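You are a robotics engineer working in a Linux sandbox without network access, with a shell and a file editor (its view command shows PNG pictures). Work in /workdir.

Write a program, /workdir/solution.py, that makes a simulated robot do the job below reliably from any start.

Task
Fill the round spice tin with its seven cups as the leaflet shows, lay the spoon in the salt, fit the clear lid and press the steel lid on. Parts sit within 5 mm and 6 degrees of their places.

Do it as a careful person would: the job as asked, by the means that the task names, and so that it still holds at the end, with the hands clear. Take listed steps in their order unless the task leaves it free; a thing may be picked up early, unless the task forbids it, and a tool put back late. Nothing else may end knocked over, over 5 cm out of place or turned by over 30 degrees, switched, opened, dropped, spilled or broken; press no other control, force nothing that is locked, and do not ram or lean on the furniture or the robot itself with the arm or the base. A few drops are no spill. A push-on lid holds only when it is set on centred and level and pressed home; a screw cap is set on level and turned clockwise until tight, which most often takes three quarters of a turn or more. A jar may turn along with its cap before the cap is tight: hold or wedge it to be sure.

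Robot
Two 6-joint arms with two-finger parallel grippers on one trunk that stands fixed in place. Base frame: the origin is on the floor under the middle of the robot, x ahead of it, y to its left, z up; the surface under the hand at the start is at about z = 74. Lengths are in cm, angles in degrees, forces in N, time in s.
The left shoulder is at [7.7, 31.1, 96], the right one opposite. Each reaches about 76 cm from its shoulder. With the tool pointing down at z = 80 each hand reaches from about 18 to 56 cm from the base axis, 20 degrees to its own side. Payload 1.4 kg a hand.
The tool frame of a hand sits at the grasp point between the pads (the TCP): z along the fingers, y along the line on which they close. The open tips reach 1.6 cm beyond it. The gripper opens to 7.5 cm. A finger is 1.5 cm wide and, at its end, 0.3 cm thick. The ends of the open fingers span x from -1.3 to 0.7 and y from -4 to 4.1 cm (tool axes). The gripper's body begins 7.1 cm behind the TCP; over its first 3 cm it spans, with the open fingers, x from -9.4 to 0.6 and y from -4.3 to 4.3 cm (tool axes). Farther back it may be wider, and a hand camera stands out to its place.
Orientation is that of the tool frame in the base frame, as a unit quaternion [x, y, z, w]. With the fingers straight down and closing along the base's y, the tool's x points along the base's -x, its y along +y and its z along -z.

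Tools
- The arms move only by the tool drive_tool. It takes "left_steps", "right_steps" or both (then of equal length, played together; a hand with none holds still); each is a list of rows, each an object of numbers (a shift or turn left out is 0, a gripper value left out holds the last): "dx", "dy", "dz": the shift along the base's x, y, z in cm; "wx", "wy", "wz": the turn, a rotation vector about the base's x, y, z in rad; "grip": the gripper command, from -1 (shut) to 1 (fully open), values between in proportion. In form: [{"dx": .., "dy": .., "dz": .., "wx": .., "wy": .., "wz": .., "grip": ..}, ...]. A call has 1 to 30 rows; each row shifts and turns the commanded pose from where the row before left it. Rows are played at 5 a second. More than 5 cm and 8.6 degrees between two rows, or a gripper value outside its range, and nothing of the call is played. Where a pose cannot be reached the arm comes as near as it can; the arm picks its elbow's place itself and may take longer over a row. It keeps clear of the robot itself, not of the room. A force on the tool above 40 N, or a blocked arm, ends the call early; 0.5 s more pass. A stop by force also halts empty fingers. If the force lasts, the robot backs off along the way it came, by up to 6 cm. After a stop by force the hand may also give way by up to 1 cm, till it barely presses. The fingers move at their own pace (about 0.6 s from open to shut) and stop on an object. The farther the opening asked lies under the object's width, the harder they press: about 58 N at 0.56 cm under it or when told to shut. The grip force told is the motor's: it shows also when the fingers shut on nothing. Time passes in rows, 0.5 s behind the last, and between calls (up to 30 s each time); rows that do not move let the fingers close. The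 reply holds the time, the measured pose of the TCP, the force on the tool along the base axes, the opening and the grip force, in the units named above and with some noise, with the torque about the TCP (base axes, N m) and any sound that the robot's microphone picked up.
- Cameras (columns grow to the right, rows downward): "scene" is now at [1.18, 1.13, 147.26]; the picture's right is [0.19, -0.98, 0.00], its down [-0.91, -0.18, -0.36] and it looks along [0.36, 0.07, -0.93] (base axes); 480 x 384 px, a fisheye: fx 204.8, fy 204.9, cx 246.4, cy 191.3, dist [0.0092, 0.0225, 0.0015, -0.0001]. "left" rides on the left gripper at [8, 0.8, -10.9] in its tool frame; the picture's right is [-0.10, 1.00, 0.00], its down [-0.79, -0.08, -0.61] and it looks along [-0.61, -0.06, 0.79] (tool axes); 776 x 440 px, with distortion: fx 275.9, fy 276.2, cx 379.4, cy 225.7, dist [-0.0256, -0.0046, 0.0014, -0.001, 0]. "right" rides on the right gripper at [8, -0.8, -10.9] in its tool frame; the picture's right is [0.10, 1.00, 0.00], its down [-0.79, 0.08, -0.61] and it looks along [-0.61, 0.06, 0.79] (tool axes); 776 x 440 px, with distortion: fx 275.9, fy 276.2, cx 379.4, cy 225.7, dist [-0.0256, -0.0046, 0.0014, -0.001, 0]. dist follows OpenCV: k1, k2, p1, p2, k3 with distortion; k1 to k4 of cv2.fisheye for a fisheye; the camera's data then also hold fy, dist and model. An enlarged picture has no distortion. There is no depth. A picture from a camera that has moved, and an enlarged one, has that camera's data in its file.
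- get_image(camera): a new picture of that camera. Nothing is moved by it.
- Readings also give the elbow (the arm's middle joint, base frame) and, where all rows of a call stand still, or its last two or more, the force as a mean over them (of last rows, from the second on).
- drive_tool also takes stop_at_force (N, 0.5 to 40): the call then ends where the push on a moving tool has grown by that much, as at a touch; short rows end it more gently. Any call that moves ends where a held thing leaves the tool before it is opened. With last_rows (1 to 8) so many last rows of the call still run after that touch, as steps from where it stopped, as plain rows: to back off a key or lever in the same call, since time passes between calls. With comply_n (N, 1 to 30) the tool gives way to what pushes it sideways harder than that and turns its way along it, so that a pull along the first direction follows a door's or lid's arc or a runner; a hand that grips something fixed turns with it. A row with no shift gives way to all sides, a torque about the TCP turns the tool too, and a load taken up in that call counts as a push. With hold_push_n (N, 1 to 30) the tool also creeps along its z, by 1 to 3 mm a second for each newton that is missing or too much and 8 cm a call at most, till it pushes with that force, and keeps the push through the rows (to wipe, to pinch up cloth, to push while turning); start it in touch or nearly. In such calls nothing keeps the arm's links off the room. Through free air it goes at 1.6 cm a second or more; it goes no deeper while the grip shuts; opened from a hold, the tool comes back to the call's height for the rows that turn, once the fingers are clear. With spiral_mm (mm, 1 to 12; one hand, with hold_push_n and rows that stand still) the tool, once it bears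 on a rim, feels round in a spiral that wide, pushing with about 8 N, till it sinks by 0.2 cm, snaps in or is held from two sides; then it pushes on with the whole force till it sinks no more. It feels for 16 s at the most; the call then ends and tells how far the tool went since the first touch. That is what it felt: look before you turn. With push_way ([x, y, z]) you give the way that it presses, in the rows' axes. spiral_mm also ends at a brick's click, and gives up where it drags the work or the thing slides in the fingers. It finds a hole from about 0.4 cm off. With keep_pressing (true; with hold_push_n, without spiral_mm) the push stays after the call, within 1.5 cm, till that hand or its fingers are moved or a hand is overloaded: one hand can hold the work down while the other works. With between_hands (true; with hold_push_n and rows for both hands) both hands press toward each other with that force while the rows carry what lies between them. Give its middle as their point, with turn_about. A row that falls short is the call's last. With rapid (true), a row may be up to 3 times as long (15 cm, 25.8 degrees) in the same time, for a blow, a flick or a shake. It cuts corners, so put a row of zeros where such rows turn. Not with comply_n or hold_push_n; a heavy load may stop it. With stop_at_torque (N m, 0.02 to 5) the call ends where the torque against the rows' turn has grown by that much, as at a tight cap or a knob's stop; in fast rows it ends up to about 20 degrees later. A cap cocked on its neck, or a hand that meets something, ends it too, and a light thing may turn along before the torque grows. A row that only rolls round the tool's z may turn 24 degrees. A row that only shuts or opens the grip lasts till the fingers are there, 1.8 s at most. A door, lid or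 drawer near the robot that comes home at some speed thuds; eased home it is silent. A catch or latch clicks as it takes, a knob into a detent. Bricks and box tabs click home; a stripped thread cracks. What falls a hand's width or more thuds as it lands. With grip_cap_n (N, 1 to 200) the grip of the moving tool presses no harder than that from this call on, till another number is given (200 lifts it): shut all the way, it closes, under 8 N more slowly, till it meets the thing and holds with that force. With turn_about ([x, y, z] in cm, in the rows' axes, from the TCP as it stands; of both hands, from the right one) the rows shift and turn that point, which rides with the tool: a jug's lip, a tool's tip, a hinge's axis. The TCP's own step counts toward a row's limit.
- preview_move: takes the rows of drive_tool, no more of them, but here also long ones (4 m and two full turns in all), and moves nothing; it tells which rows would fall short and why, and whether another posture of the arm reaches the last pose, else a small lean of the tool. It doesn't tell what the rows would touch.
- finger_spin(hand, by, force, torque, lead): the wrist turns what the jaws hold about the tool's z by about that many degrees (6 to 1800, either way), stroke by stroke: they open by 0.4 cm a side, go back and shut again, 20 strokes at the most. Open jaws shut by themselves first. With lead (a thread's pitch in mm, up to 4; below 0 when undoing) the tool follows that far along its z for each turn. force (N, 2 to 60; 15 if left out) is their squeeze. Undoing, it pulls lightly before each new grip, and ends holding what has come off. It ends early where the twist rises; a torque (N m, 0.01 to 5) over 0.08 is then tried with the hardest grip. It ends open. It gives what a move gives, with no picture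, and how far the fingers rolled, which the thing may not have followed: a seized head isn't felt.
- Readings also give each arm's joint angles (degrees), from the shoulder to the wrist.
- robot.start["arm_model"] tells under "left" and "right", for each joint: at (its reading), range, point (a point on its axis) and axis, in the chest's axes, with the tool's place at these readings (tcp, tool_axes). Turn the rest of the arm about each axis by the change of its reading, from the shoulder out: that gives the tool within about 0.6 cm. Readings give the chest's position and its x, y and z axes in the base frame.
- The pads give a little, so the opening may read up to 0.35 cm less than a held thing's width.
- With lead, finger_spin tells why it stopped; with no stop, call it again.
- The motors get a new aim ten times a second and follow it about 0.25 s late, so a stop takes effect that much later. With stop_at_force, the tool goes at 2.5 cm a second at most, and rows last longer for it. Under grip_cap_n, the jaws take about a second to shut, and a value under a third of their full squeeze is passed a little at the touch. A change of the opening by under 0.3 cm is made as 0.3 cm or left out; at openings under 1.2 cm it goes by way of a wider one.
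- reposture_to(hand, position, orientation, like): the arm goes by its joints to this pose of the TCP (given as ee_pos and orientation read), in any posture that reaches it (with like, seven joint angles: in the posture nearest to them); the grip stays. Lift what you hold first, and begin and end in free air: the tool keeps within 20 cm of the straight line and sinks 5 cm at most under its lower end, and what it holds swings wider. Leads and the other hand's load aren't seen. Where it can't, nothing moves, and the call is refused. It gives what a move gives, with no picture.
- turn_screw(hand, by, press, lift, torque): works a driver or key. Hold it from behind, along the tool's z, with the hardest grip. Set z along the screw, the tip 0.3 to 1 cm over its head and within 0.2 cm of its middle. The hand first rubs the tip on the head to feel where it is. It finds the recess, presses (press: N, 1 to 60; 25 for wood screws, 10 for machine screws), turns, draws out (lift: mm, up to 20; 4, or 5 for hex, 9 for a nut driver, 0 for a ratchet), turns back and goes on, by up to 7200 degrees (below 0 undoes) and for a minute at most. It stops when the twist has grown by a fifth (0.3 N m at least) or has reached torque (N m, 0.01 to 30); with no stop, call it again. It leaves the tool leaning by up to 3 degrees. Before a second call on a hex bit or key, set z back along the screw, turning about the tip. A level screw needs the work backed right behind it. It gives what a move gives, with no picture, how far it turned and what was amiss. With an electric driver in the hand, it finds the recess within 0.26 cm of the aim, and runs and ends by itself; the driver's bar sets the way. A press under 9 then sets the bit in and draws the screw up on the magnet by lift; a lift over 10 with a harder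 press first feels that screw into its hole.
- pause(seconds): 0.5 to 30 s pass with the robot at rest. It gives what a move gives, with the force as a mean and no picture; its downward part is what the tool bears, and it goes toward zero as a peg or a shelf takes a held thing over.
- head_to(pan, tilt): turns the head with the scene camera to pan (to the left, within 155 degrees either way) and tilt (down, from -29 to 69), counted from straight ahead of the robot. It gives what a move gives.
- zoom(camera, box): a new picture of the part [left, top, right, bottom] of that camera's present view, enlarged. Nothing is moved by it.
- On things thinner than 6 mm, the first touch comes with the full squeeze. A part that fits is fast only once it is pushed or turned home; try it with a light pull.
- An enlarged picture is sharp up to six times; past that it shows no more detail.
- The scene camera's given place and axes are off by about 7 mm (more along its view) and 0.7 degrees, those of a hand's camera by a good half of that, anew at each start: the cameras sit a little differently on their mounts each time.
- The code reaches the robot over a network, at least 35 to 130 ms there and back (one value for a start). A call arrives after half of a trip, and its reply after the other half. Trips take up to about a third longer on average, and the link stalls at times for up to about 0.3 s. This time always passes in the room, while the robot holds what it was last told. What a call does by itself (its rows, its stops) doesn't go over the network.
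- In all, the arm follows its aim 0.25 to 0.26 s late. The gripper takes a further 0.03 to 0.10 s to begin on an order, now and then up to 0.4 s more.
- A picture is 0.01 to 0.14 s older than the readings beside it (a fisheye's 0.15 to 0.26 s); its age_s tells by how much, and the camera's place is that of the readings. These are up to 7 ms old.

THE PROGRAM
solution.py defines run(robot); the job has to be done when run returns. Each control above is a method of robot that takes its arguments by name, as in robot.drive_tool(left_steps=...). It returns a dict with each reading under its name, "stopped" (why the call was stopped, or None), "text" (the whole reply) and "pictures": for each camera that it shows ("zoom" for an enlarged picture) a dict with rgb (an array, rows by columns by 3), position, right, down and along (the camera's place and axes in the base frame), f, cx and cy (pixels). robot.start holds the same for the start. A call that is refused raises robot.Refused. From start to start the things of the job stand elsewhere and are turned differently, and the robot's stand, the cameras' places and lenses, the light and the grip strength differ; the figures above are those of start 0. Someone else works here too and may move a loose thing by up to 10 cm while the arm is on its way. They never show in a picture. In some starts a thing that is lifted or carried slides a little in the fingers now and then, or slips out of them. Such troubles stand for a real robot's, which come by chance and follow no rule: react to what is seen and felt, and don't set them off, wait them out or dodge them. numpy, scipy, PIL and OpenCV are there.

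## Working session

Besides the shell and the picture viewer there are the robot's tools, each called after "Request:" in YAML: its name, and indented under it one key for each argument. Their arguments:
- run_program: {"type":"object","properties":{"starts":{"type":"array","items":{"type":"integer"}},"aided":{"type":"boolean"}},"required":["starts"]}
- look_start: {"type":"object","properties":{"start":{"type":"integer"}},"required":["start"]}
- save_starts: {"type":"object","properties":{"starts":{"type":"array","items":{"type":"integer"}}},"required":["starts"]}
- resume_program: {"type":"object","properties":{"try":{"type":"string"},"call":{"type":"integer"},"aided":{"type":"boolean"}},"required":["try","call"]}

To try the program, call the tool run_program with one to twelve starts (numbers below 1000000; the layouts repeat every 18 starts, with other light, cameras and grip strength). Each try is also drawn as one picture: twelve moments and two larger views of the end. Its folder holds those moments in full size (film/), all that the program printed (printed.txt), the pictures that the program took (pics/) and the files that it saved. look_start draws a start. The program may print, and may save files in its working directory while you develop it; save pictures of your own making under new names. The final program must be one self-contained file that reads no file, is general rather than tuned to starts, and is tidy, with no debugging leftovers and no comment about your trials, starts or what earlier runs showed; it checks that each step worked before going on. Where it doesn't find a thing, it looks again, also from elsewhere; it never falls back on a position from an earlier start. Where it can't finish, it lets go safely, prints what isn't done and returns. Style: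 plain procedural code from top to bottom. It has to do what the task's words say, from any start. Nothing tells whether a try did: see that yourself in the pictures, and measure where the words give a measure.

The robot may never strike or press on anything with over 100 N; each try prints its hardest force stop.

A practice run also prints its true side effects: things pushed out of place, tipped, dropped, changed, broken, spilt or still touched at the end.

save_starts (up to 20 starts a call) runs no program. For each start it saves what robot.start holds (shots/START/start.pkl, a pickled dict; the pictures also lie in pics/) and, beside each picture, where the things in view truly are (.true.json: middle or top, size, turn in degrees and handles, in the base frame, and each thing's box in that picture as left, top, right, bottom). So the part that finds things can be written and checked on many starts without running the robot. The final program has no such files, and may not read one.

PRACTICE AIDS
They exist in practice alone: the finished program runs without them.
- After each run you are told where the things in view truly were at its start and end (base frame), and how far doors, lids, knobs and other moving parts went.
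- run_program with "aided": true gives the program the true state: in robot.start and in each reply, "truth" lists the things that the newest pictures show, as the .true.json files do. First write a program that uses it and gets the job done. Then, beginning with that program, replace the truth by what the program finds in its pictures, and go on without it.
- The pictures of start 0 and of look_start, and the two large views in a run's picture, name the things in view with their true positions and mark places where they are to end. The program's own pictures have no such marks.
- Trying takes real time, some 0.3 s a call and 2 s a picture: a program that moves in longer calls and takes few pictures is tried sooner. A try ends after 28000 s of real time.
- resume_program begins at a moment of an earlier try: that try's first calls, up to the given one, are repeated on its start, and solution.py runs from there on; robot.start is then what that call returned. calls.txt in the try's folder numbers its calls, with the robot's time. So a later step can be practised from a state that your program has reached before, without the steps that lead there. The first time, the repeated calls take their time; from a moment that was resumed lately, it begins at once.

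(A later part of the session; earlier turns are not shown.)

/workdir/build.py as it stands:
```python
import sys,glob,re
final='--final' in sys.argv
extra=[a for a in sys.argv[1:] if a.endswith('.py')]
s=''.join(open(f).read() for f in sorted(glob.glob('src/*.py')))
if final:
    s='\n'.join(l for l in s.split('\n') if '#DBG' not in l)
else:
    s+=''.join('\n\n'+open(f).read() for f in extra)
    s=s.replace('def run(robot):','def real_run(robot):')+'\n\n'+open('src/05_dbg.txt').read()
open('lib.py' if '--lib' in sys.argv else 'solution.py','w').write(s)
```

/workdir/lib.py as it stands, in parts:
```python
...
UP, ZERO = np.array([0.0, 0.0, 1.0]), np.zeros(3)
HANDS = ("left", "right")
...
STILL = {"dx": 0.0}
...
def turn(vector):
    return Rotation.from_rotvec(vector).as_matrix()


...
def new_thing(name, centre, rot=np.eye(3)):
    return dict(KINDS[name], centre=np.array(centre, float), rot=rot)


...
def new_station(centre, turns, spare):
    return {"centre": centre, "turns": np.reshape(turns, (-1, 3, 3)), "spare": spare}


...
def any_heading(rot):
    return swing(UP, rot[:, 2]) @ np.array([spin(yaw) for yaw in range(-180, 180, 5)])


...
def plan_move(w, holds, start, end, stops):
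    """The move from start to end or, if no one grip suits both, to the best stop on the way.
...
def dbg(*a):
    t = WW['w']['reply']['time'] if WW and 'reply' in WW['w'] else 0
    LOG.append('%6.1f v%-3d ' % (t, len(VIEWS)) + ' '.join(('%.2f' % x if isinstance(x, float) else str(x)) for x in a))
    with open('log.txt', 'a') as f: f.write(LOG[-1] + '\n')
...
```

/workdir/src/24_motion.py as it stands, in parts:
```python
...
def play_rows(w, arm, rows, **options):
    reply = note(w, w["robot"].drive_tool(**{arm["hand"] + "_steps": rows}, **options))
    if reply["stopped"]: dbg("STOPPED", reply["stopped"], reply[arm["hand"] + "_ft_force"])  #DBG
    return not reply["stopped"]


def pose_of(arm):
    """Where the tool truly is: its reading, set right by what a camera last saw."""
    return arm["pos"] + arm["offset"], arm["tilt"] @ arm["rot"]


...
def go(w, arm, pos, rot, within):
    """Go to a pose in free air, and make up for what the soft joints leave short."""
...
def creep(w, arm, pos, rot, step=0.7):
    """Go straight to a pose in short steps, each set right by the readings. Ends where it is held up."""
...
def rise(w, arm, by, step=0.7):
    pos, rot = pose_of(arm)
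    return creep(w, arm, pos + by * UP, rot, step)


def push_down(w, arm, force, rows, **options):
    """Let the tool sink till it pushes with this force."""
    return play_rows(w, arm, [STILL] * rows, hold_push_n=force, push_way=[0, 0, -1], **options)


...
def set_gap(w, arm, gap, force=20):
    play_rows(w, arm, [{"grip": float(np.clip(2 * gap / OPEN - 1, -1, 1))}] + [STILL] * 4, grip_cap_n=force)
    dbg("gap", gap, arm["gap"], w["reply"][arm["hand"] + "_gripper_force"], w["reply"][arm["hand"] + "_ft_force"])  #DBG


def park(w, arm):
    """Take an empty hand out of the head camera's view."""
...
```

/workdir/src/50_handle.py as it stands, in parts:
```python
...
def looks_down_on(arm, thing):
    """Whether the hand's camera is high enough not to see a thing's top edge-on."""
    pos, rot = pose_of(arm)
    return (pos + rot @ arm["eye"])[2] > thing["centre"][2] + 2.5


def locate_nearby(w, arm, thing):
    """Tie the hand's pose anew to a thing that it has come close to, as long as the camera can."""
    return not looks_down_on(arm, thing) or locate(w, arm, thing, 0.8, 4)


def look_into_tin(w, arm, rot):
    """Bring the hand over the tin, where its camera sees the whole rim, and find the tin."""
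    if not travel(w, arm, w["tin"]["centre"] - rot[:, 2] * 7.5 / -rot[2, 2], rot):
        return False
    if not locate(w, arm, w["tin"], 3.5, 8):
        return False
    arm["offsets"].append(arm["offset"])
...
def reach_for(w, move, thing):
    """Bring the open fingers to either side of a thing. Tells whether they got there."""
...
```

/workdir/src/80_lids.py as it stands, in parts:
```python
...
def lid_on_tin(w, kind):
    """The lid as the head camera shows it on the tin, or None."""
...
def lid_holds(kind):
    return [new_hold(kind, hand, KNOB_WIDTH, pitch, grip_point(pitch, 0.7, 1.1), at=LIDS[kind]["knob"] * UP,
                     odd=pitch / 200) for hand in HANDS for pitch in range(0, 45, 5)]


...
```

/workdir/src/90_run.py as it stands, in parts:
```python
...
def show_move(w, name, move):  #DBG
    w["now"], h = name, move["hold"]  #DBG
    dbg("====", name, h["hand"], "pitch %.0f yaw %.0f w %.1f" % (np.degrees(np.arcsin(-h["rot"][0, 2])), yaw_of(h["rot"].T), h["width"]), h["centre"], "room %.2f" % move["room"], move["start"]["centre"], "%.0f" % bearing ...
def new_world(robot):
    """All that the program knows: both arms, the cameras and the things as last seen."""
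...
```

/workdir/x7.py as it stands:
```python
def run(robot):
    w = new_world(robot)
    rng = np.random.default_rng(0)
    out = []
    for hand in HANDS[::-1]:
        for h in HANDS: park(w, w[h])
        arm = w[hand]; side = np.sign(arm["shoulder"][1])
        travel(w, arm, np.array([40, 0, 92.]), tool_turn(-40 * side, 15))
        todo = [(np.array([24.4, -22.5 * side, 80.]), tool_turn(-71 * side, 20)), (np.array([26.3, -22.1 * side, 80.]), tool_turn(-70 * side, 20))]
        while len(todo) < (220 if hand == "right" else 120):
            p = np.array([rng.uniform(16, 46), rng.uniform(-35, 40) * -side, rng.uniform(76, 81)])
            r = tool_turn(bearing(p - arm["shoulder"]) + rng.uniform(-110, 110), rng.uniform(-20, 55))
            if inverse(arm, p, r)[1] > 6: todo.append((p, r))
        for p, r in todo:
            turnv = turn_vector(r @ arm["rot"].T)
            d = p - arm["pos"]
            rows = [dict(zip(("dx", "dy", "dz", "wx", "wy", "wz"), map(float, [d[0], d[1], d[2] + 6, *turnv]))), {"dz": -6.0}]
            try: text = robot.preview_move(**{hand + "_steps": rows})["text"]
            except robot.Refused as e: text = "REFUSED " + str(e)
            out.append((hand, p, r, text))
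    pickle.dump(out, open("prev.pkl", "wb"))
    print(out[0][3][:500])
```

```bash
cd /workdir && grep -vE " go " runs/020_start18/log.txt | sed -E 's/ +/ /g' | cut -c1-130 | awk '/====/{n++} n>=2' | grep -vE "gap|fix|stage" | awk '!/PRESS/ || NR%6==0' | grep -B14 -A3 -m1 -E "tin \[(4[1-9]|39\.[0-9], -[0-9]\.)" | head -40; echo; grep -vE " go |creep" runs/018_start25/log.txt | grep -B3 -A1 -E "ON TIN|lid down" | grep -E "truth|ON TIN|lid down" | cut -c1-150
```

```text
1066.1 v159    truth [ 50.29 -24.26  78.65] 0 -91.00 tin [50.5, -23.7, 77.4]
1072.8 v159    truth [ 50.29 -24.26  78.65] 0 -91.00 tin [50.5, -23.7, 77.4]
1081.1 v160 ON TIN 0.71 [ 0.1  -0.09 -0.07] 0.05 True
1123.1 v169    truth [ 50.33 -24.2   84.55] 1 51.00 tin [50.5, -23.7, 77.4]
1131.0 v170 lid down [ 0.01 -0.06 -0.09] [-0.06 -0.14] [-2.5, -0.6, -0.6]
1131.0 v170    truth [ 50.33 -24.2   81.25] 0 51.00 tin [50.5, -23.7, 77.4]
1133.3 v170    truth [ 50.33 -24.2   81.25] 0 51.00 tin [50.5, -23.7, 77.4]
1137.4 v170    truth [ 50.33 -24.2   81.25] 0 51.00 tin [50.5, -23.7, 77.4]
1145.8 v171 ON TIN 0.94 [-0.02 -0.01 -0.08] 0.13 True
1187.4 v174    truth [ 50.23 -24.2   81.15] 0 51.00 tin [50.6, -23.7, 77.4]
1192.9 v174    truth [ 50.23 -24.2   81.15] 0 51.00 tin [50.6, -23.7, 77.4]
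1201.3 v175 ON TIN 0.94 [-0.06  0.05 -0.11] 0.16 True
```

View /workdir/runs/020_start18/film.png

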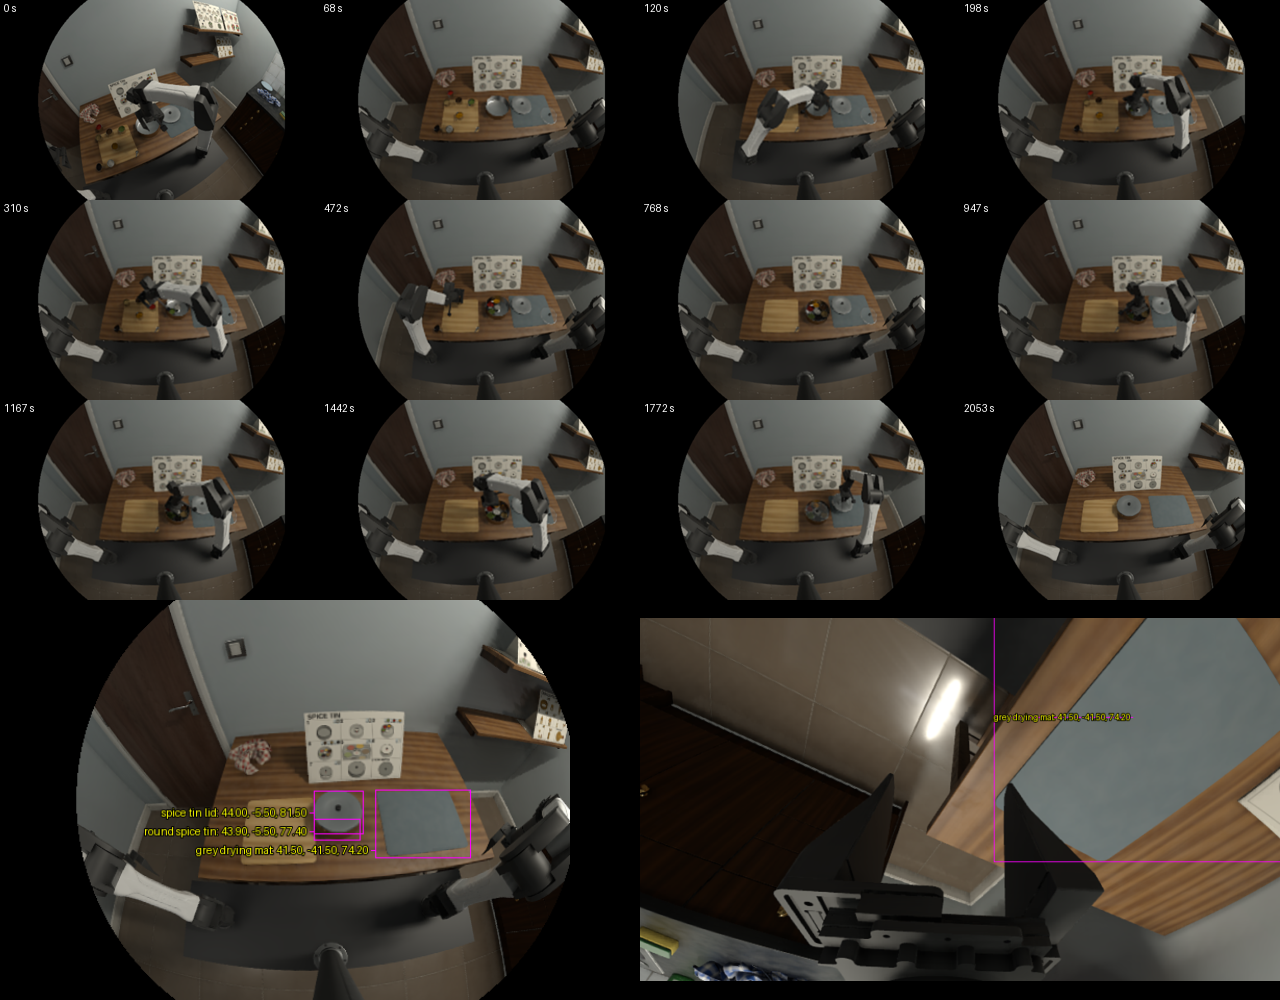

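```bash
cd /workdir && sed -E 's/ +/ /g' runs/020_start18/log.txt | cut -c1-130 | awk '/====/{n++} n>=2' | grep -E "====|truth|ON TIN|PRESS 3[5-9]|STOP|HEARD" | uniq -f2 | head -30; sed -E 's/ +/ /g' runs/020_start18/log.txt | cut -c1-130 | awk '/====/{n++} n>=3' | grep -E "PRESS|creep" | awk 'NR%3==0' | tail -32
```

```text
1899.5 v7 ==== spice tin lid right pitch 15 yaw 0 w 2.0 [0.17 0. 2.23] room 0.60 [ 38.61 -12.79 81.51] 25 -> [ 38.61 -12.79 81.51]
1917.2 v10 truth [ 38.39 -12.6 81.25] 0 -161.00 tin [39.5, -11.3, 77.4]
1950.1 v11 PRESS 36.40 [-0.32 -0.41 1.1 ] [-8.6, -4.0, 36.4]
1950.1 v11 truth [ 38.39 -12.6 81.25] 0 -160.00 tin [39.6, -11.2, 77.4]
1955.6 v11 truth [ 38.29 -12.6 81.25] 0 -160.00 tin [39.7, -11.2, 77.4]
1965.7 v12 ON TIN 0.73 [0.42 0. 0.39] 0.86 True
1965.7 v12 ==== spice tin lid left pitch 25 yaw 0 w 2.0 [0.27 0. 2.19] room 0.59 [ 38.61 -12.79 81.51] -55 -> [ 38.61 -12.79 81.51
1985.0 v15 truth [ 38.29 -12.6 81.25] 0 -160.00 tin [39.7, -11.2, 77.4]
2033.7 v16 truth [ 38.29 -12.6 81.25] 0 -160.00 tin [39.8, -11.4, 77.4]
2039.6 v16 truth [ 38.39 -12.6 81.25] 0 -160.00 tin [39.7, -11.3, 77.4]
2052.4 v17 ON TIN
1985.0 v14 creep [ 0.06 -0.1 0.04] [-2.2 1. -0.6]
1988.8 v16 creep [-0.08 -0.02 -0.05] [ 6.7 -7.8 0.2]
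1994.4 v16 PRESS 8.50 [-0.03 -0.25 1.79]
1997.3 v16 PRESS 11.20 [ 0.16 -0.46 1.76] [-1.1, 1.5, 11.2]
2000.3 v16 PRESS 10.80 [ 0.3 -0.67 1.75] [-0.7, 0.3, 10.8]
2003.2 v16 PRESS 12.20 [ 0.46 -0.96 1.71] [-1.3, 2.6, 12.2]
2006.2 v16 PRESS 13.60 [ 0.67 -1.16 1.7 ] [-2.1, 3.0, 13.6]
2009.2 v16 PRESS 14.50 [ 0.87 -1.52 1.67] [-3.0, 3.4, 14.5]
2012.1 v16 PRESS 15.70 [ 1.14 -1.83 1.63] [-3.5, 4.0, 15.7]
2015.0 v16 PRESS 17.20 [ 1.36 -2.16 1.61] [-5.4, 6.2, 17.2]
2018.0 v16 PRESS 18.20 [ 1.66 -2.58 1.57] [-5.8, 5.0, 18.2]
2020.9 v16 PRESS 19.10 [ 1.94 -3.04 1.55] [-5.3, 4.6, 19.1]
2023.9 v16 PRESS 19.10 [ 2.29 -3.44 1.56] [-5.3, 5.9, 19.1]
2026.8 v16 PRESS 19.60 [ 2.62 -3.94 1.54] [-4.8, 6.6, 19.6]
2029.8 v16 PRESS 19.90 [ 2.93 -4.41 1.51] [-5.9, 6.8, 19.9]
2032.7 v16 PRESS 20.40 [ 3.28 -4.88 1.48] [-3.8, 6.3, 20.4]
2035.9 v16 creep [0.1 0.08 0.78] [-0.9 1.2 15.5]
2039.6 v16 creep [ 0.77 -1.15 2.04] [ 1.4 -1.8 4.9]
```

```bash
cd /workdir && cat > x8.py <<'E'
def tr(w, tag):
    r = w["robot"].get_image(camera="scene")
    for t in r.get("truth", []):
        if "tin" in t["name"] and "leaf" not in t["name"]: dbg(tag, t)
def run(robot):
    w = new_world(robot)
    w["head"], w["head_error"] = (-3, 56), ZERO
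    for hand in HANDS:
        park(w, w[hand])
    w["tin"] = new_thing("tin", [38.5, -12.7, 80.8])
    w["board"] = new_thing("board", [45, 20, 74.8])
    lid = lid_on_tin(w, "steel lid")
    tr(w, "first")
    station = new_station(lid["centre"], any_heading(np.eye(3)), 3)
    move = plan_move(w, lid_holds("steel lid"), station, station, [])
    arm = w[move["hold"]["hand"]]
    show_move(w, "spice tin lid", move)
    reach_for(w, move, lid)
    set_gap(w, arm, 0, 45)
    arm["loaded"] = True
    tr(w, "gripped")
    play_rows(w, arm, [{"dz": 0.1}] * 8 + [STILL] * 3)
    dbg("pull", w["reply"][arm["hand"] + "_ft_force"])
    tr(w, "pulled")
    for f in (2, 10, 20, 30, 30, 2):
        push_down(w, arm, f, 25)
        dbg("PRESS", f, w["reply"][arm["hand"] + "_ft_force"], pose_of(arm)[0] - lid["centre"])
        tr(w, "pressed")
    play_rows(w, arm, [{"dz": 0.1}] * 15 + [STILL] * 3)
    dbg("pull", w["reply"][arm["hand"] + "_ft_force"])
    tr(w, "pulled")
E
python3 build.py x8.py
```

```text
(no output)
```

Request:
resume_program:
  try: "018_start18"
  call: 1477
  aided: true

```text
start 18: the program ran to its end; ended at 1891 s after 43 calls; force stops 0; side effects: spice lid is still touched; picture: runs/021_start18/film.png
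truly, at the start (base frame, cm): round spice tin middle [43.5, -12.0, 77.4], turned -90.0 degrees; salt cup middle [27.2, 22.9, 76.8], turned -97.0 degrees; turmeric cup middle [37.8, 16.3, 76.8], turned 177.0 degrees; chilli cup middle [59.4, 26.2, 76.0], turned -12.0 degrees; fennel cup middle [49.0, 7.5, 76.8], turned -90.0 degrees; mustard cup middle [27.6, 31.8, 76.5], turned 11.0 degrees; coriander cup middle [49.8, 27.8, 76.8], turned -106.0 degrees; cumin cup middle [51.0, 17.7, 76.8], turned 158.0 degrees; little spice spoon middle [27.7, 3.9, 75.2], turned 149.0 degrees; clear inner lid middle [34.7, -56.6, 75.5], turned 24.0 degrees; spice tin lid middle [46.3, -33.1, 76.1], turned 89.0 degrees; grey drying mat middle [41.5, -41.5, 74.2], turned -91.0 degrees; square beech board middle [40.0, 16.5, 74.4], turned -90.0 degrees; spice tin leaflet middle [72.5, -15.3, 87.3], turned -88.0 degrees
truly, at the end (base frame, cm): round spice tin middle [39.5, -11.3, 77.4], turned -90.0 degrees; spice tin lid middle [39.6, -11.3, 81.5], turned -160.0 degrees; square beech board middle [40.0, 16.5, 74.4], turned -90.0 degrees; grey drying mat middle [41.5, -41.5, 74.2], turned -91.0 degrees; spice tin leaflet middle [72.5, -15.3, 87.3], turned -88.0 degrees
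```

```bash
cd /workdir && grep -E "first|gripped|pull|PRESS|pressed|HEARD|STOP" runs/021_start18/log.txt | awk 'NR<=2{print substr($0,1,420);next}{gsub(/.name.: |.centre.: /,""); print substr($0,1,100)}'
```

```text
1825.9 v1   first {'name': 'round spice tin', 'centre': [39.5, -11.4, 77.4], 'size': [17.8, 17.8, 6.8], 'yaw': -90.0, 'tilt': 0, 'foot_top_z': [74.0, 80.8]}
1825.9 v1   first {'name': 'spice tin lid', 'centre': [39.5, -11.4, 81.5], 'size': [18.5, 18.5, 3.1], 'yaw': -160.0, 'tilt': 0, 'foot_top_z': [79.9, 83.1]}
1849.7 v5   gripped {'round spice tin', [39.5, -11.4, 77.4], 'size': [17.8, 17.8, 6.8], 'yaw': -90.0
1849.7 v5   gripped {'spice tin lid', [39.5, -11.4, 81.5], 'size': [18.5, 18.5, 3.1], 'yaw': -160.0,
1852.5 v5   pull [-2.8, -1.4, -3.6]
1852.5 v5   pulled {'round spice tin', [39.5, -11.4, 77.4], 'size': [17.8, 17.8, 6.8], 'yaw': -90.0,
1852.5 v5   pulled {'spice tin lid', [39.5, -11.4, 81.5], 'size': [18.5, 18.5, 3.1], 'yaw': -160.0, 
1858.2 v5   PRESS 2 [0.2, 0.1, 5.4] [ 0.03 -0.04  1.77]
1858.2 v5   pressed {'round spice tin', [39.5, -11.4, 77.4], 'size': [17.8, 17.8, 6.8], 'yaw': -90.0
1858.2 v5   pressed {'spice tin lid', [39.5, -11.4, 81.5], 'size': [18.5, 18.5, 3.1], 'yaw': -160.0,
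1863.9 v5   PRESS 10 [1.2, -0.6, 12.3] [-0.03  0.03  1.71]
1863.9 v5   pressed {'round spice tin', [39.5, -11.4, 77.4], 'size': [17.8, 17.8, 6.8], 'yaw': -90.0
1863.9 v5   pressed {'spice tin lid', [39.5, -11.4, 81.5], 'size': [18.5, 18.5, 3.1], 'yaw': -160.0,
1869.6 v5   PRESS 20 [-0.5, -2.3, 21.1] [-0.01  0.05  1.57]
1869.6 v5   pressed {'round spice tin', [39.5, -11.4, 77.4], 'size': [17.8, 17.8, 6.8], 'yaw': -90.0
1869.6 v5   pressed {'spice tin lid', [39.6, -11.4, 81.5], 'size': [18.5, 18.5, 3.1], 'yaw': -160.0,
1875.2 v5   PRESS 30 [-3.2, -5.1, 30.1] [-0.12  0.06  1.18]
1875.2 v5   pressed {'round spice tin', [39.5, -11.3, 77.4], 'size': [17.8, 17.8, 6.8], 'yaw': -90.0
1875.2 v5   pressed {'spice tin lid', [39.6, -11.4, 81.5], 'size': [18.5, 18.5, 3.1], 'yaw': -160.0,
1880.9 v5   PRESS 30 [-3.0, -5.1, 31.3] [-0.12  0.07  1.15]
1880.9 v5   pressed {'round spice tin', [39.5, -11.3, 77.4], 'size': [17.8, 17.8, 6.8], 'yaw': -90.0
1880.9 v5   pressed {'spice tin lid', [39.6, -11.3, 81.5], 'size': [18.5, 18.5, 3.1], 'yaw': -160.0,
1886.6 v5   PRESS 2 [-1.6, -2.7, 5.7] [0.03 0.06 1.79]
1886.6 v5   pressed {'round spice tin', [39.5, -11.3, 77.4], 'size': [17.8, 17.8, 6.8], 'yaw': -90.0
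1886.6 v5   pressed {'spice tin lid', [39.6, -11.3, 81.5], 'size': [18.5, 18.5, 3.1], 'yaw': -160.0,
1890.9 v5   pull [-2.3, -1.5, 0.0]
1890.9 v5   pulled {'round spice tin', [39.5, -11.3, 77.4], 'size': [17.8, 17.8, 6.8], 'yaw': -90.0,
1890.9 v5   pulled {'spice tin lid', [39.6, -11.3, 81.5], 'size': [18.5, 18.5, 3.1], 'yaw': -160.0, 
```

```bash
cd /workdir && python3 - <<'E'
s=open('x8.py').read()
s=s.replace('dbg(tag, t)','dbg(tag, t["name"], t["centre"], t["foot_top_z"], t["yaw"], t["tilt"])')
i=s.index('    play_rows(w, arm, [{"dz": 0.1}] * 8')
s=s[:i]+'''    pos, rot = pose_of(arm)
    rise(w, arm, 0.8, 0.3)
    dbg("pull", w["reply"][arm["hand"] + "_ft_force"], pose_of(arm)[0] - pos)
    tr(w, "pulled")
    for shift in ([0, 0, 0], [-0.3, 0, 0]):
        creep(w, arm, pos + shift, rot, 0.3)
        tr(w, "down")
        for f in (30, 2):
            push_down(w, arm, f, 30)
            dbg("PRESS", f, w["reply"][arm["hand"] + "_ft_force"], pose_of(arm)[0] - lid["centre"])
        tr(w, "pressed")
        rise(w, arm, 0.8, 0.3)
        dbg("pull", w["reply"][arm["hand"] + "_ft_force"], pose_of(arm)[0] - pos)
        tr(w, "pulled")
'''
open('x8.py','w').write(s)
E
python3 build.py x8.py
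```

```text
(no output)
```

Request:
resume_program:
  try: "018_start18"
  call: 1477
  aided: true

```text
start 18: the program ran to its end; ended at 1891 s after 52 calls; force stops 0; side effects: spice lid is still touched; picture: runs/022_start18/film.png
truly, at the start (base frame, cm): round spice tin middle [43.5, -12.0, 77.4], turned -90.0 degrees; salt cup middle [27.2, 22.9, 76.8], turned -97.0 degrees; turmeric cup middle [37.8, 16.3, 76.8], turned 177.0 degrees; chilli cup middle [59.4, 26.2, 76.0], turned -12.0 degrees; fennel cup middle [49.0, 7.5, 76.8], turned -90.0 degrees; mustard cup middle [27.6, 31.8, 76.5], turned 11.0 degrees; coriander cup middle [49.8, 27.8, 76.8], turned -106.0 degrees; cumin cup middle [51.0, 17.7, 76.8], turned 158.0 degrees; little spice spoon middle [27.7, 3.9, 75.2], turned 149.0 degrees; clear inner lid middle [34.7, -56.6, 75.5], turned 24.0 degrees; spice tin lid middle [46.3, -33.1, 76.1], turned 89.0 degrees; grey drying mat middle [41.5, -41.5, 74.2], turned -91.0 degrees; square beech board middle [40.0, 16.5, 74.4], turned -90.0 degrees; spice tin leaflet middle [72.5, -15.3, 87.3], turned -88.0 degrees
truly, at the end (base frame, cm): round spice tin middle [39.5, -11.4, 77.4], turned -90.0 degrees; spice tin lid middle [39.5, -11.4, 81.4], turned -161.0 degrees; square beech board middle [40.0, 16.5, 74.4], turned -90.0 degrees; grey drying mat middle [41.5, -41.5, 74.2], turned -91.0 degrees; spice tin leaflet middle [72.5, -15.3, 87.3], turned -88.0 degrees
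```

```bash
cd /workdir && grep -E "first|gripped|pull|PRESS|pressed|HEARD|STOP|down" runs/022_start18/log.txt | cut -c1-120
```

```text
1825.9 v1   first round spice tin [39.5, -11.4, 77.4] [74.0, 80.8] -90.00 0
1825.9 v1   first spice tin lid [39.5, -11.4, 81.5] [79.9, 83.1] -160.00 0
1850.3 v5   gripped round spice tin [39.5, -11.4, 77.4] [74.0, 80.8] -90.00 0
1850.3 v5   gripped spice tin lid [39.5, -11.4, 81.5] [79.9, 83.1] -160.00 0
1853.4 v5   HEARD heard: pop
1853.4 v5   pull [0.3, 1.1, -1.3] [-0.15 -0.11  0.98]
1853.4 v5   pulled round spice tin [39.5, -11.4, 77.4] [74.0, 80.8] -90.00 0
1853.4 v5   pulled spice tin lid [39.4, -11.5, 82.4] [80.7, 84.1] -160.00 1
1857.4 v5   down round spice tin [39.5, -11.4, 77.4] [74.0, 80.8] -90.00 0
1857.4 v5   down spice tin lid [39.5, -11.4, 81.5] [79.9, 83.1] -160.00 0
1864.1 v5   HEARD heard: snap
1864.1 v5   PRESS 30 [-3.8, -5.2, 29.3] [-0.03 -0.04  1.35]
1870.7 v5   PRESS 2 [-2.6, -1.8, 2.2] [-0.01 -0.08  1.69]
1870.7 v5   pressed round spice tin [39.5, -11.4, 77.4] [74.0, 80.8] -90.00 0
1870.7 v5   pressed spice tin lid [39.5, -11.4, 81.4] [79.8, 82.9] -161.00 0
1873.7 v5   pull [-0.3, -0.3, -5.0] [-0.02  0.   -0.01]
1873.7 v5   pulled round spice tin [39.5, -11.4, 77.4] [74.0, 80.8] -90.00 0
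1873.7 v5   pulled spice tin lid [39.5, -11.4, 81.4] [79.8, 82.9] -161.00 0
1874.8 v5   down round spice tin [39.5, -11.4, 77.4] [74.0, 80.8] -90.00 0
1874.8 v5   down spice tin lid [39.5, -11.4, 81.4] [79.8, 82.9] -161.00 0
1881.4 v5   PRESS 30 [-1.9, -3.8, 29.2] [-0.04 -0.    1.36]
1888.0 v5   PRESS 2 [0.5, -1.4, 4.2] [-0.04 -0.03  1.68]
1888.0 v5   pressed round spice tin [39.5, -11.4, 77.4] [74.0, 80.8] -90.00 0
1888.0 v5   pressed spice tin lid [39.5, -11.4, 81.4] [79.8, 82.9] -161.00 0
1891.1 v5   pull [-3.2, -0.4, -5.3] [-0.12  0.11 -0.02]
1891.1 v5   pulled round spice tin [39.5, -11.4, 77.4] [74.0, 80.8] -90.00 0
1891.1 v5   pulled spice tin lid [39.5, -11.4, 81.4] [79.8, 82.9] -161.00 0
```

```bash
cd /workdir && awk '/gripped/{f=1} f' runs/022_start18/log.txt | grep -vE "round spice" | cut -c1-110 | head -32; echo; grep -vE " go " runs/018_start18/log.txt | awk '/==== spice tin lid/{n++} n==1' | tail -28 | sed -E 's/ +/ /g' | cut -c1-130 | head -20; echo;  grep -vE " go " runs/018_start25/log.txt | awk '/==== spice tin lid/{n++} n==1' | tail -22 | sed -E 's/ +/ /g' | cut -c1-130 | head -12
```

```text
1850.3 v5   gripped spice tin lid [39.5, -11.4, 81.5] [79.9, 83.1] -160.00 0
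1851.4 v5     creep [ 0.06 -0.1   0.24] [ 1.1 -0.8 -1.8]
1852.4 v5     creep [0.06 0.02 0.46] [-0.3  1.4 -5.2]
1853.4 v5   HEARD heard: pop
1853.4 v5     creep [ 0.15  0.11 -0.18] [ 0.3  1.1 -1.3]
1853.4 v5   pull [0.3, 1.1, -1.3] [-0.15 -0.11  0.98]
1853.4 v5   pulled spice tin lid [39.4, -11.5, 82.4] [80.7, 84.1] -160.00 1
1854.5 v5     creep [-0.    0.02 -0.24] [ 1.6  0.8 -3. ]
1855.4 v5     creep [0.01 0.02 0.03] [-0.6  0.3 -0.9]
1856.4 v5     creep [ 0.05 -0.04  0.17] [-0.6 -0.4 -1.5]
1857.4 v5     creep [-0.01  0.04 -0.06] [-0.3  0.7 -0.5]
1857.4 v5   down spice tin lid [39.5, -11.4, 81.5] [79.9, 83.1] -160.00 0
1864.1 v5   HEARD heard: snap
1864.1 v5   PRESS 30 [-3.8, -5.2, 29.3] [-0.03 -0.04  1.35]
1870.7 v5   PRESS 2 [-2.6, -1.8, 2.2] [-0.01 -0.08  1.69]
1870.7 v5   pressed spice tin lid [39.5, -11.4, 81.4] [79.8, 82.9] -161.00 0
1871.7 v5     creep [-0.01  0.    0.24] [-0.2 -0.6  0.5]
1872.7 v5     creep [0.   0.   0.46] [-0.8 -0.9 -0.8]
1873.7 v5     creep [-0.01  0.08  0.68] [-0.3 -0.3 -5. ]
1873.7 v5   pull [-0.3, -0.3, -5.0] [-0.02  0.   -0.01]
1873.7 v5   pulled spice tin lid [39.5, -11.4, 81.4] [79.8, 82.9] -161.00 0
1874.8 v5     creep [-0.16 -0.07  0.04] [-0.6 -0.4 -4.1]
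1874.8 v5   down spice tin lid [39.5, -11.4, 81.4] [79.8, 82.9] -161.00 0
1881.4 v5   PRESS 30 [-1.9, -3.8, 29.2] [-0.04 -0.    1.36]
1888.0 v5   PRESS 2 [0.5, -1.4, 4.2] [-0.04 -0.03  1.68]
1888.0 v5   pressed spice tin lid [39.5, -11.4, 81.4] [79.8, 82.9] -161.00 0
1889.1 v5     creep [ 0.01 -0.03  0.26] [-1.9 -2.   1.7]
1890.1 v5     creep [ 0.02 -0.01  0.49] [-2.  -0.6  0. ]
1891.1 v5     creep [0.06 0.02 0.68] [-3.2 -0.4 -5.3]
1891.1 v5   pull [-3.2, -0.4, -5.3] [-0.12  0.11 -0.02]
1891.1 v5   pulled spice tin lid [39.5, -11.4, 81.4] [79.8, 82.9] -161.00 0
1891.1 v5   END mem 181 cpu 1.84

1780.3 v283 truth [ 38.54 -12.52 88.05] 6 -160.00 tin [39.5, -11.4, 77.4]
1786.6 v283 creep [-0.07 0.09 -0.14] [3.4 2.7 0.7]
1787.8 v283 creep [ 0.01 -0.12 0.11] [ 0.2 -0.7 -0.3]
1788.9 v283 creep [0.04 0.1 0.34] [ 0. 0.2 -0.4]
1788.9 v284 lid seen 0.84 tin 0.42 [ 0. -0.01 -0. ]
1788.9 v284 fix [ 0.04 -0.03 -0.28] [-0.7 0.5 0. ] cover 0.88
1788.9 v284 stage 3.30 0.27 est [ 38.33 -12.75 83.92]
1788.9 v284 truth [ 38.44 -12.72 83.85] 1 -160.00 tin [39.5, -11.4, 77.4]
1794.9 v285 lid seen 0.85 tin 0.45 [-0.03 -0. 0. ]
1794.9 v285 fix [ 0.01 -0.11 -0.04] [-0.24 -0.09 0. ] cover 0.88
1794.9 v285 stage 3.30 0.06 est [ 38.37 -12.68 84.5 ]
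1794.9 v285 truth [ 38.44 -12.62 84.45] 0 -160.00 tin [39.5, -11.4, 77.4]
1798.9 v285 creep [ 0.04 -0.03 0.02] [-4.4 -2.6 -0.1]
1799.9 v285 creep [0.01 0.02 0.1 ] [-0.2 1.2 -0.9]
1800.9 v285 creep [0.1 0.03 0.05] [-0.2 0.3 0.1]
1801.9 v285 creep [ 0.02 -0.05 -0.1 ] [1. 1. 0.6]
1801.9 v286 held [0. 0. 0.01] [-0.14 -0.13 -0. ] cover 0.88 2.07
1801.9 v286 lid down [-0.02 0.08 0.03] [-0.11 0.01] [1.0, 1.0, 0.6]
1801.9 v286 truth [ 38.44 -12.62 81.25] 0 -160.00 tin [39.5, -11.4, 77.4]
1804.0 v286 gap 4.00 3.98 0.10 [1.1, 0.4, 0.8]

1121.9 v168 creep [ 0.01 -0.08 0.14] [ 1.1 0.2 -0.8]
1123.1 v168 creep [-0.05 0.04 0.1 ] [ 0.9 0.9 -1.6]
1123.1 v169 lid seen 0.79 tin 0.47 [-0.06 0.02 -0. ]
1123.1 v169 fix [-0.03 0.04 0.02] [-0.01 0.19 -0. ] cover 0.85
1123.1 v169 stage 3.30 0.05 est [ 50.24 -24.2 84.47]
1123.1 v169 truth [ 50.33 -24.2 84.55] 1 51.00 tin [50.5, -23.7, 77.4]
1128.0 v169 creep [-0.01 -0.01 -0.04] [-3.5 -0.8 -0.4]
1129.0 v169 creep [-0.03 -0. 0.1 ] [ 0.1 0.2 -1.6]
1130.0 v169 creep [ 0.12 -0.05 0.11] [ 1.3 0.9 -0.9]
1131.0 v169 creep [-0. 0.06 -0.02] [-2.5 -0.6 -0.6]
1131.0 v170 held [-0. -0.01 -0.01] [ 0.04 -0.12 -0. ] cover 0.86 2.07
1131.0 v170 lid down [ 0.01 -0.06 -0.09] [-0.06 -0.14] [-2.5, -0.6, -0.6]
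```

```bash
cd /workdir && python3 - <<'E'
s=open('x8.py').read()
s=s.replace('if "tin" in t["name"] and "leaf" not in t["name"]: dbg(tag, t["name"], t["centre"], t["foot_top_z"], t["yaw"], t["tilt"])','if "tin" in t["name"] and "leaf" not in t["name"]: out += [t["centre"], t["tilt"]]')
s=s.replace('    for t in r.get','    out = []\n    for t in r.get').replace('def run(robot)','    dbg(tag, *out)\ndef run(robot)')
i=s.index('    pos, rot = pose_of(arm)')
s=s[:i]+'''    pos, rot = pose_of(arm)
    rise(w, arm, 2, 0.15)
    for shift, tilt, release in ((0, 0, 0), (0, 0, 1), (0.15, 0, 0), (0.3, 0, 0), (0, 1.5, 0), (0, 3, 0), (0, 5, 0), (0, 0, 2)):
        dbg("=== TRY", shift, tilt, release)
        p, r = pos + [shift, 0, 0], turn([np.radians(tilt), 0, 0]) @ rot
        go(w, arm, p + 2 * UP, r, 0.05)
        tr(w, "above")
        creep(w, arm, p - 0.1 * UP, r, 0.45)
        tr(w, "down")
        if release:
            set_gap(w, arm, 4)
            if release == 2: w["robot"].pause(seconds=30)
            set_gap(w, arm, 0, 45)
        if release == 2:
            for f in (30, 2):
                push_down(w, arm, f, 30)
            tr(w, "pressed")
        rise(w, arm, 2, 0.15)
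        tr(w, "pulled")
'''
open('x8.py','w').write(s)
E
python3 build.py x8.py
```

```text
(no output)
```

Request:
resume_program:
  try: "018_start18"
  call: 1477
  aided: true

```text
start 18: the program ran to its end; ended at 2088 s after 245 calls; force stops 0; side effects: none; picture: runs/023_start18/film.png
truly, at the start (base frame, cm): round spice tin middle [43.5, -12.0, 77.4], turned -90.0 degrees; salt cup middle [27.2, 22.9, 76.8], turned -97.0 degrees; turmeric cup middle [37.8, 16.3, 76.8], turned 177.0 degrees; chilli cup middle [59.4, 26.2, 76.0], turned -12.0 degrees; fennel cup middle [49.0, 7.5, 76.8], turned -90.0 degrees; mustard cup middle [27.6, 31.8, 76.5], turned 11.0 degrees; coriander cup middle [49.8, 27.8, 76.8], turned -106.0 degrees; cumin cup middle [51.0, 17.7, 76.8], turned 158.0 degrees; little spice spoon middle [27.7, 3.9, 75.2], turned 149.0 degrees; clear inner lid middle [34.7, -56.6, 75.5], turned 24.0 degrees; spice tin lid middle [46.3, -33.1, 76.1], turned 89.0 degrees; grey drying mat middle [41.5, -41.5, 74.2], turned -91.0 degrees; square beech board middle [40.0, 16.5, 74.4], turned -90.0 degrees; spice tin leaflet middle [72.5, -15.3, 87.3], turned -88.0 degrees
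truly, at the end (base frame, cm): round spice tin middle [39.5, -11.3, 77.4], turned -90.0 degrees; spice tin lid middle [39.5, -11.4, 81.5], turned -160.0 degrees; square beech board middle [40.0, 16.5, 74.4], turned -90.0 degrees; spice tin leaflet middle [72.5, -15.3, 87.3], turned -88.0 degrees; grey drying mat middle [41.5, -41.5, 74.2], turned -91.0 degrees
```

```bash
cd /workdir && awk '/gripped/{f=1} f' runs/023_start18/log.txt | head -9 | cut -c1-100; grep -E "TRY|above|down|pulled|pressed|HEARD|STOP|HELD" runs/023_start18/log.txt | cut -c13-110; tail -16 runs/023_start18/log.txt | cut -c13-100
```

```text
1851.9 v6   gripped [39.5, -11.4, 77.4] 0 [39.5, -11.4, 81.5] 0
1853.0 v6     creep [0.04 0.01 0.09] [-1.6  0.  -2.6]
1854.0 v6     creep [-0.05  0.1   0.26] [ 4.5  0.7 -2.5]
1855.0 v6     creep [0.07 0.03 0.35] [-1.5 -0.3 -4.3]
1856.0 v6     creep [0.13 0.21 0.45] [ 1.6  0.4 -8.1]
1856.9 v6     creep [0.33 0.41 0.43] [ 1.9  1.6 -9.6]
1857.9 v6     creep [0.38 0.27 0.56] [ -0.5  -0.5 -10. ]
1858.9 v6     creep [0.12 0.22 0.63] [ -0.2  -0.6 -11.8]
1859.9 v6     creep [0.13 0.11 0.29] [  0.4   0.2 -13.2]
=== TRY 0 0 0
above [39.4, -11.4, 79.3] 0 [39.5, -11.4, 83.3] 0
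down [39.4, -11.4, 77.4] 0 [39.4, -11.4, 81.5] 0
pulled [39.4, -11.4, 79.3] 0 [39.4, -11.4, 83.4] 0
=== TRY 0 0 1
above [39.5, -11.4, 79.2] 0 [39.5, -11.4, 83.3] 0
down [39.4, -11.4, 77.4] 0 [39.5, -11.4, 81.5] 0
pulled [39.5, -11.4, 77.4] 0 [39.5, -11.4, 81.5] 0
=== TRY 0.15 0 0
above [39.5, -11.4, 77.4] 0 [39.5, -11.4, 81.5] 0
HELD UP 1.55
down [39.5, -11.4, 77.4] 0 [39.5, -11.4, 81.5] 0
pulled [39.5, -11.4, 77.4] 0 [39.5, -11.4, 81.5] 0
=== TRY 0.30 0 0
above [39.5, -11.4, 77.4] 0 [39.5, -11.4, 81.5] 0
HELD UP 1.59
down [39.5, -11.4, 77.4] 0 [39.5, -11.4, 81.5] 0
pulled [39.5, -11.4, 77.4] 0 [39.5, -11.4, 81.5] 0
=== TRY 0 1.50 0
above [39.5, -11.4, 77.4] 0 [39.5, -11.4, 81.5] 0
HELD UP 1.65
down [39.5, -11.4, 77.4] 0 [39.5, -11.4, 81.5] 0
pulled [39.5, -11.4, 77.4] 0 [39.5, -11.4, 81.5] 0
=== TRY 0 3 0
above [39.5, -11.4, 77.4] 0 [39.5, -11.4, 81.5] 0
HELD UP 1.67
down [39.5, -11.4, 77.4] 0 [39.5, -11.4, 81.5] 0
pulled [39.5, -11.4, 77.4] 0 [39.5, -11.4, 81.5] 0
=== TRY 0 5 0
above [39.5, -11.4, 77.4] 0 [39.5, -11.4, 81.5] 0
HELD UP 1.70
down [39.5, -11.4, 77.4] 0 [39.5, -11.4, 81.5] 0
pulled [39.5, -11.4, 77.4] 0 [39.5, -11.4, 81.5] 0
=== TRY 0 0 2
above [39.5, -11.4, 77.4] 0 [39.5, -11.4, 81.5] 0
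HELD UP 1.59
down [39.5, -11.4, 77.4] 0 [39.5, -11.4, 81.5] 0
pressed [39.5, -11.3, 77.4] 0 [39.5, -11.4, 81.5] 0
pulled [39.5, -11.3, 77.4] 0 [39.5, -11.4, 81.5] 0
  creep [ 0.   -0.02  0.11] [-2.1 -1.7  3.7]
  creep [-0.02  0.02  0.25] [ 1.7 -0.5  4.1]
  creep [-0.02  0.04  0.36] [1.4 0.3 1.5]
  creep [0.08 0.12 0.45] [1.5 0.7 1.1]
  creep [0.35 0.06 0.16] [ 7.1  2.4 -1.6]
  creep [ 0.06  0.03 -0.01] [-1.   0.3 -0.4]
  creep [-0.13  0.07  0.03] [-5.3 -1.4 -1.5]
  creep [ 0.03 -0.16 -0.1 ] [1.3 0.1 0. ]
  creep [ 0.07 -0.01  0.07] [-0.5  0.8 -1.3]
  creep [ 0.   -0.02 -0.1 ] [-0.3  0.4 -1. ]
  creep [-0.05  0.01 -0.03] [ 1.2  0.3 -1.4]
  creep [ 0.02  0.03 -0.1 ] [-2.  -0.2 -0.4]
  creep [ 0.05 -0.1  -0.05] [ 2.  -0.2 -0.7]
  creep [-0.02 -0.03 -0.15] [-1.2  0.1 -0.4]
pulled [39.5, -11.3, 77.4] 0 [39.5, -11.4, 81.5] 0
END mem 181 cpu 2.77
```

```bash
cd /workdir && python3 - <<'E'
s=open('x8.py').read()
i=s.index('    pos, rot = pose_of(arm)')
s=s[:i]+'''    pos, rot = pose_of(arm)
    rise(w, arm, 0.8, 0.3)
    rise(w, arm, 1.2, 0.3)
    for shift, tilt, low in ((0, 0, 0.1), (0, 0, -0.1), (0.15, 0, -0.1), (-0.15, 0, -0.1), (0.3, 0, -0.1), (0, 1.5, -0.1), (0, 3, -0.1), (0, 5, -0.1), (0, 0, -0.4)):
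        dbg("=== TRY", shift, tilt, low)
        p, r = pos + [shift, 0, 0], turn([np.radians(tilt), 0, 0]) @ rot
        go(w, arm, p + 2 * UP, r, 0.05)
        tr(w, "above")
        creep(w, arm, p + low * UP, r, 0.45)
        w["robot"].pause(seconds=2)
        tr(w, "down %s" % w["reply"][arm["hand"] + "_ft_force"])
        rise(w, arm, 0.8, 0.3)
        rise(w, arm, 1.2, 0.3)
        tr(w, "pulled %s" % w["reply"][arm["hand"] + "_ft_force"])
'''
open('x8.py','w').write(s)
E
python3 build.py x8.py
```

```text
(no output)
```

Request:
resume_program:
  try: "018_start18"
  call: 1477
  aided: true

```text
start 18: the program ran to its end; ended at 2029 s after 218 calls; force stops 0; side effects: spice lid is still touched; picture: runs/024_start18/film.png
truly, at the start (base frame, cm): round spice tin middle [43.5, -12.0, 77.4], turned -90.0 degrees; salt cup middle [27.2, 22.9, 76.8], turned -97.0 degrees; turmeric cup middle [37.8, 16.3, 76.8], turned 177.0 degrees; chilli cup middle [59.4, 26.2, 76.0], turned -12.0 degrees; fennel cup middle [49.0, 7.5, 76.8], turned -90.0 degrees; mustard cup middle [27.6, 31.8, 76.5], turned 11.0 degrees; coriander cup middle [49.8, 27.8, 76.8], turned -106.0 degrees; cumin cup middle [51.0, 17.7, 76.8], turned 158.0 degrees; little spice spoon middle [27.7, 3.9, 75.2], turned 149.0 degrees; clear inner lid middle [34.7, -56.6, 75.5], turned 24.0 degrees; spice tin lid middle [46.3, -33.1, 76.1], turned 89.0 degrees; grey drying mat middle [41.5, -41.5, 74.2], turned -91.0 degrees; square beech board middle [40.0, 16.5, 74.4], turned -90.0 degrees; spice tin leaflet middle [72.5, -15.3, 87.3], turned -88.0 degrees
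truly, at the end (base frame, cm): round spice tin middle [39.3, -11.6, 78.2], turned -90.0 degrees; spice tin lid middle [39.3, -11.6, 82.1], turned -161.0 degrees; square beech board middle [40.0, 16.5, 74.4], turned -90.0 degrees; grey drying mat middle [41.5, -41.5, 74.2], turned -91.0 degrees; spice tin leaflet middle [72.5, -15.3, 87.3], turned -88.0 degrees
```

```bash
cd /workdir && grep -E "TRY|above|down|pulled|pressed|HEARD|STOP|HELD" runs/024_start18/log.txt | cut -c13-110
```

```text
=== TRY 0 0 0.10
above [39.5, -11.3, 79.1] 1 [39.5, -11.4, 83.2] 1
down [-0.2, 0.6, -8.5] [39.5, -11.4, 77.5] 1 [39.5, -11.4, 81.6] 1
pulled [0.7, -0.1, -12.2] [39.8, -11.2, 79.7] 1 [39.8, -11.3, 83.8] 1
=== TRY 0 0 -0.10
above [39.5, -11.4, 79.2] 1 [39.5, -11.4, 83.3] 1
HEARD heard: pop
HELD UP 0.65
down [0.6, -0.7, -4.6] [39.4, -11.4, 77.4] 0 [39.4, -11.4, 81.9] 1
pulled [0.4, 0.5, -3.4] [39.4, -11.4, 77.4] 0 [39.5, -11.3, 84.1] 1
=== TRY 0.15 0 -0.10
above [39.4, -11.4, 77.4] 0 [39.6, -11.4, 83.4] 0
HELD UP 0.60
down [-0.5, -1.1, 5.3] [39.4, -11.4, 77.4] 0 [39.7, -11.3, 81.9] 4
pulled [0.2, 0.9, -1.9] [39.4, -11.4, 77.4] 0 [39.5, -11.5, 83.4] 5
=== TRY -0.15 0 -0.10
above [39.4, -11.4, 77.4] 0 [39.4, -11.5, 83.3] 4
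down [1.0, 0.0, 3.7] [39.4, -11.4, 77.4] 0 [39.5, -11.3, 81.8] 3
pulled [-0.9, -0.2, -2.4] [39.4, -11.4, 77.4] 0 [39.2, -11.4, 83.5] 4
=== TRY 0.30 0 -0.10
above [39.4, -11.4, 77.4] 0 [39.7, -11.3, 83.4] 3
HELD UP 0.68
down [2.0, 0.4, 4.7] [39.4, -11.4, 77.4] 0 [39.8, -11.3, 82.0] 5
pulled [6.2, 2.5, -2.1] [39.4, -11.4, 77.4] 0 [39.8, -11.4, 83.6] 5
=== TRY 0 1.50 -0.10
above [39.4, -11.4, 77.4] 0 [39.4, -11.3, 83.4] 4
HELD UP 0.61
down [0.2, -1.3, 4.0] [39.4, -11.4, 77.4] 0 [39.6, -11.3, 81.9] 4
pulled [1.5, -1.1, -1.8] [39.4, -11.4, 77.4] 0 [39.5, -11.3, 83.7] 4
=== TRY 0 3 -0.10
above [39.4, -11.4, 77.4] 0 [39.4, -11.2, 83.3] 4
HELD UP 0.52
down [-6.0, -2.7, 3.2] [39.4, -11.4, 77.4] 0 [39.5, -11.4, 81.8] 3
pulled [0.4, 0.1, -3.1] [39.4, -11.4, 77.4] 0 [39.5, -11.4, 83.3] 3
=== TRY 0 5 -0.10
above [39.4, -11.4, 77.4] 0 [39.4, -11.2, 83.2] 1
down [0.5, -0.3, 5.0] [39.4, -11.4, 77.4] 0 [39.4, -11.3, 81.5] 1
pulled [-0.8, 0.5, -3.4] [39.4, -11.4, 77.4] 0 [39.4, -11.2, 83.3] 1
=== TRY 0 0 -0.40
above [39.4, -11.4, 77.4] 0 [39.5, -11.4, 83.2] 5
HEARD heard: snap
down [-2.3, -1.7, 4.6] [39.4, -11.4, 77.4] 0 [39.4, -11.4, 81.4] 0
pulled [1.7, 1.2, -12.5] [39.3, -11.6, 78.2] 0 [39.3, -11.6, 82.1] 0
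```

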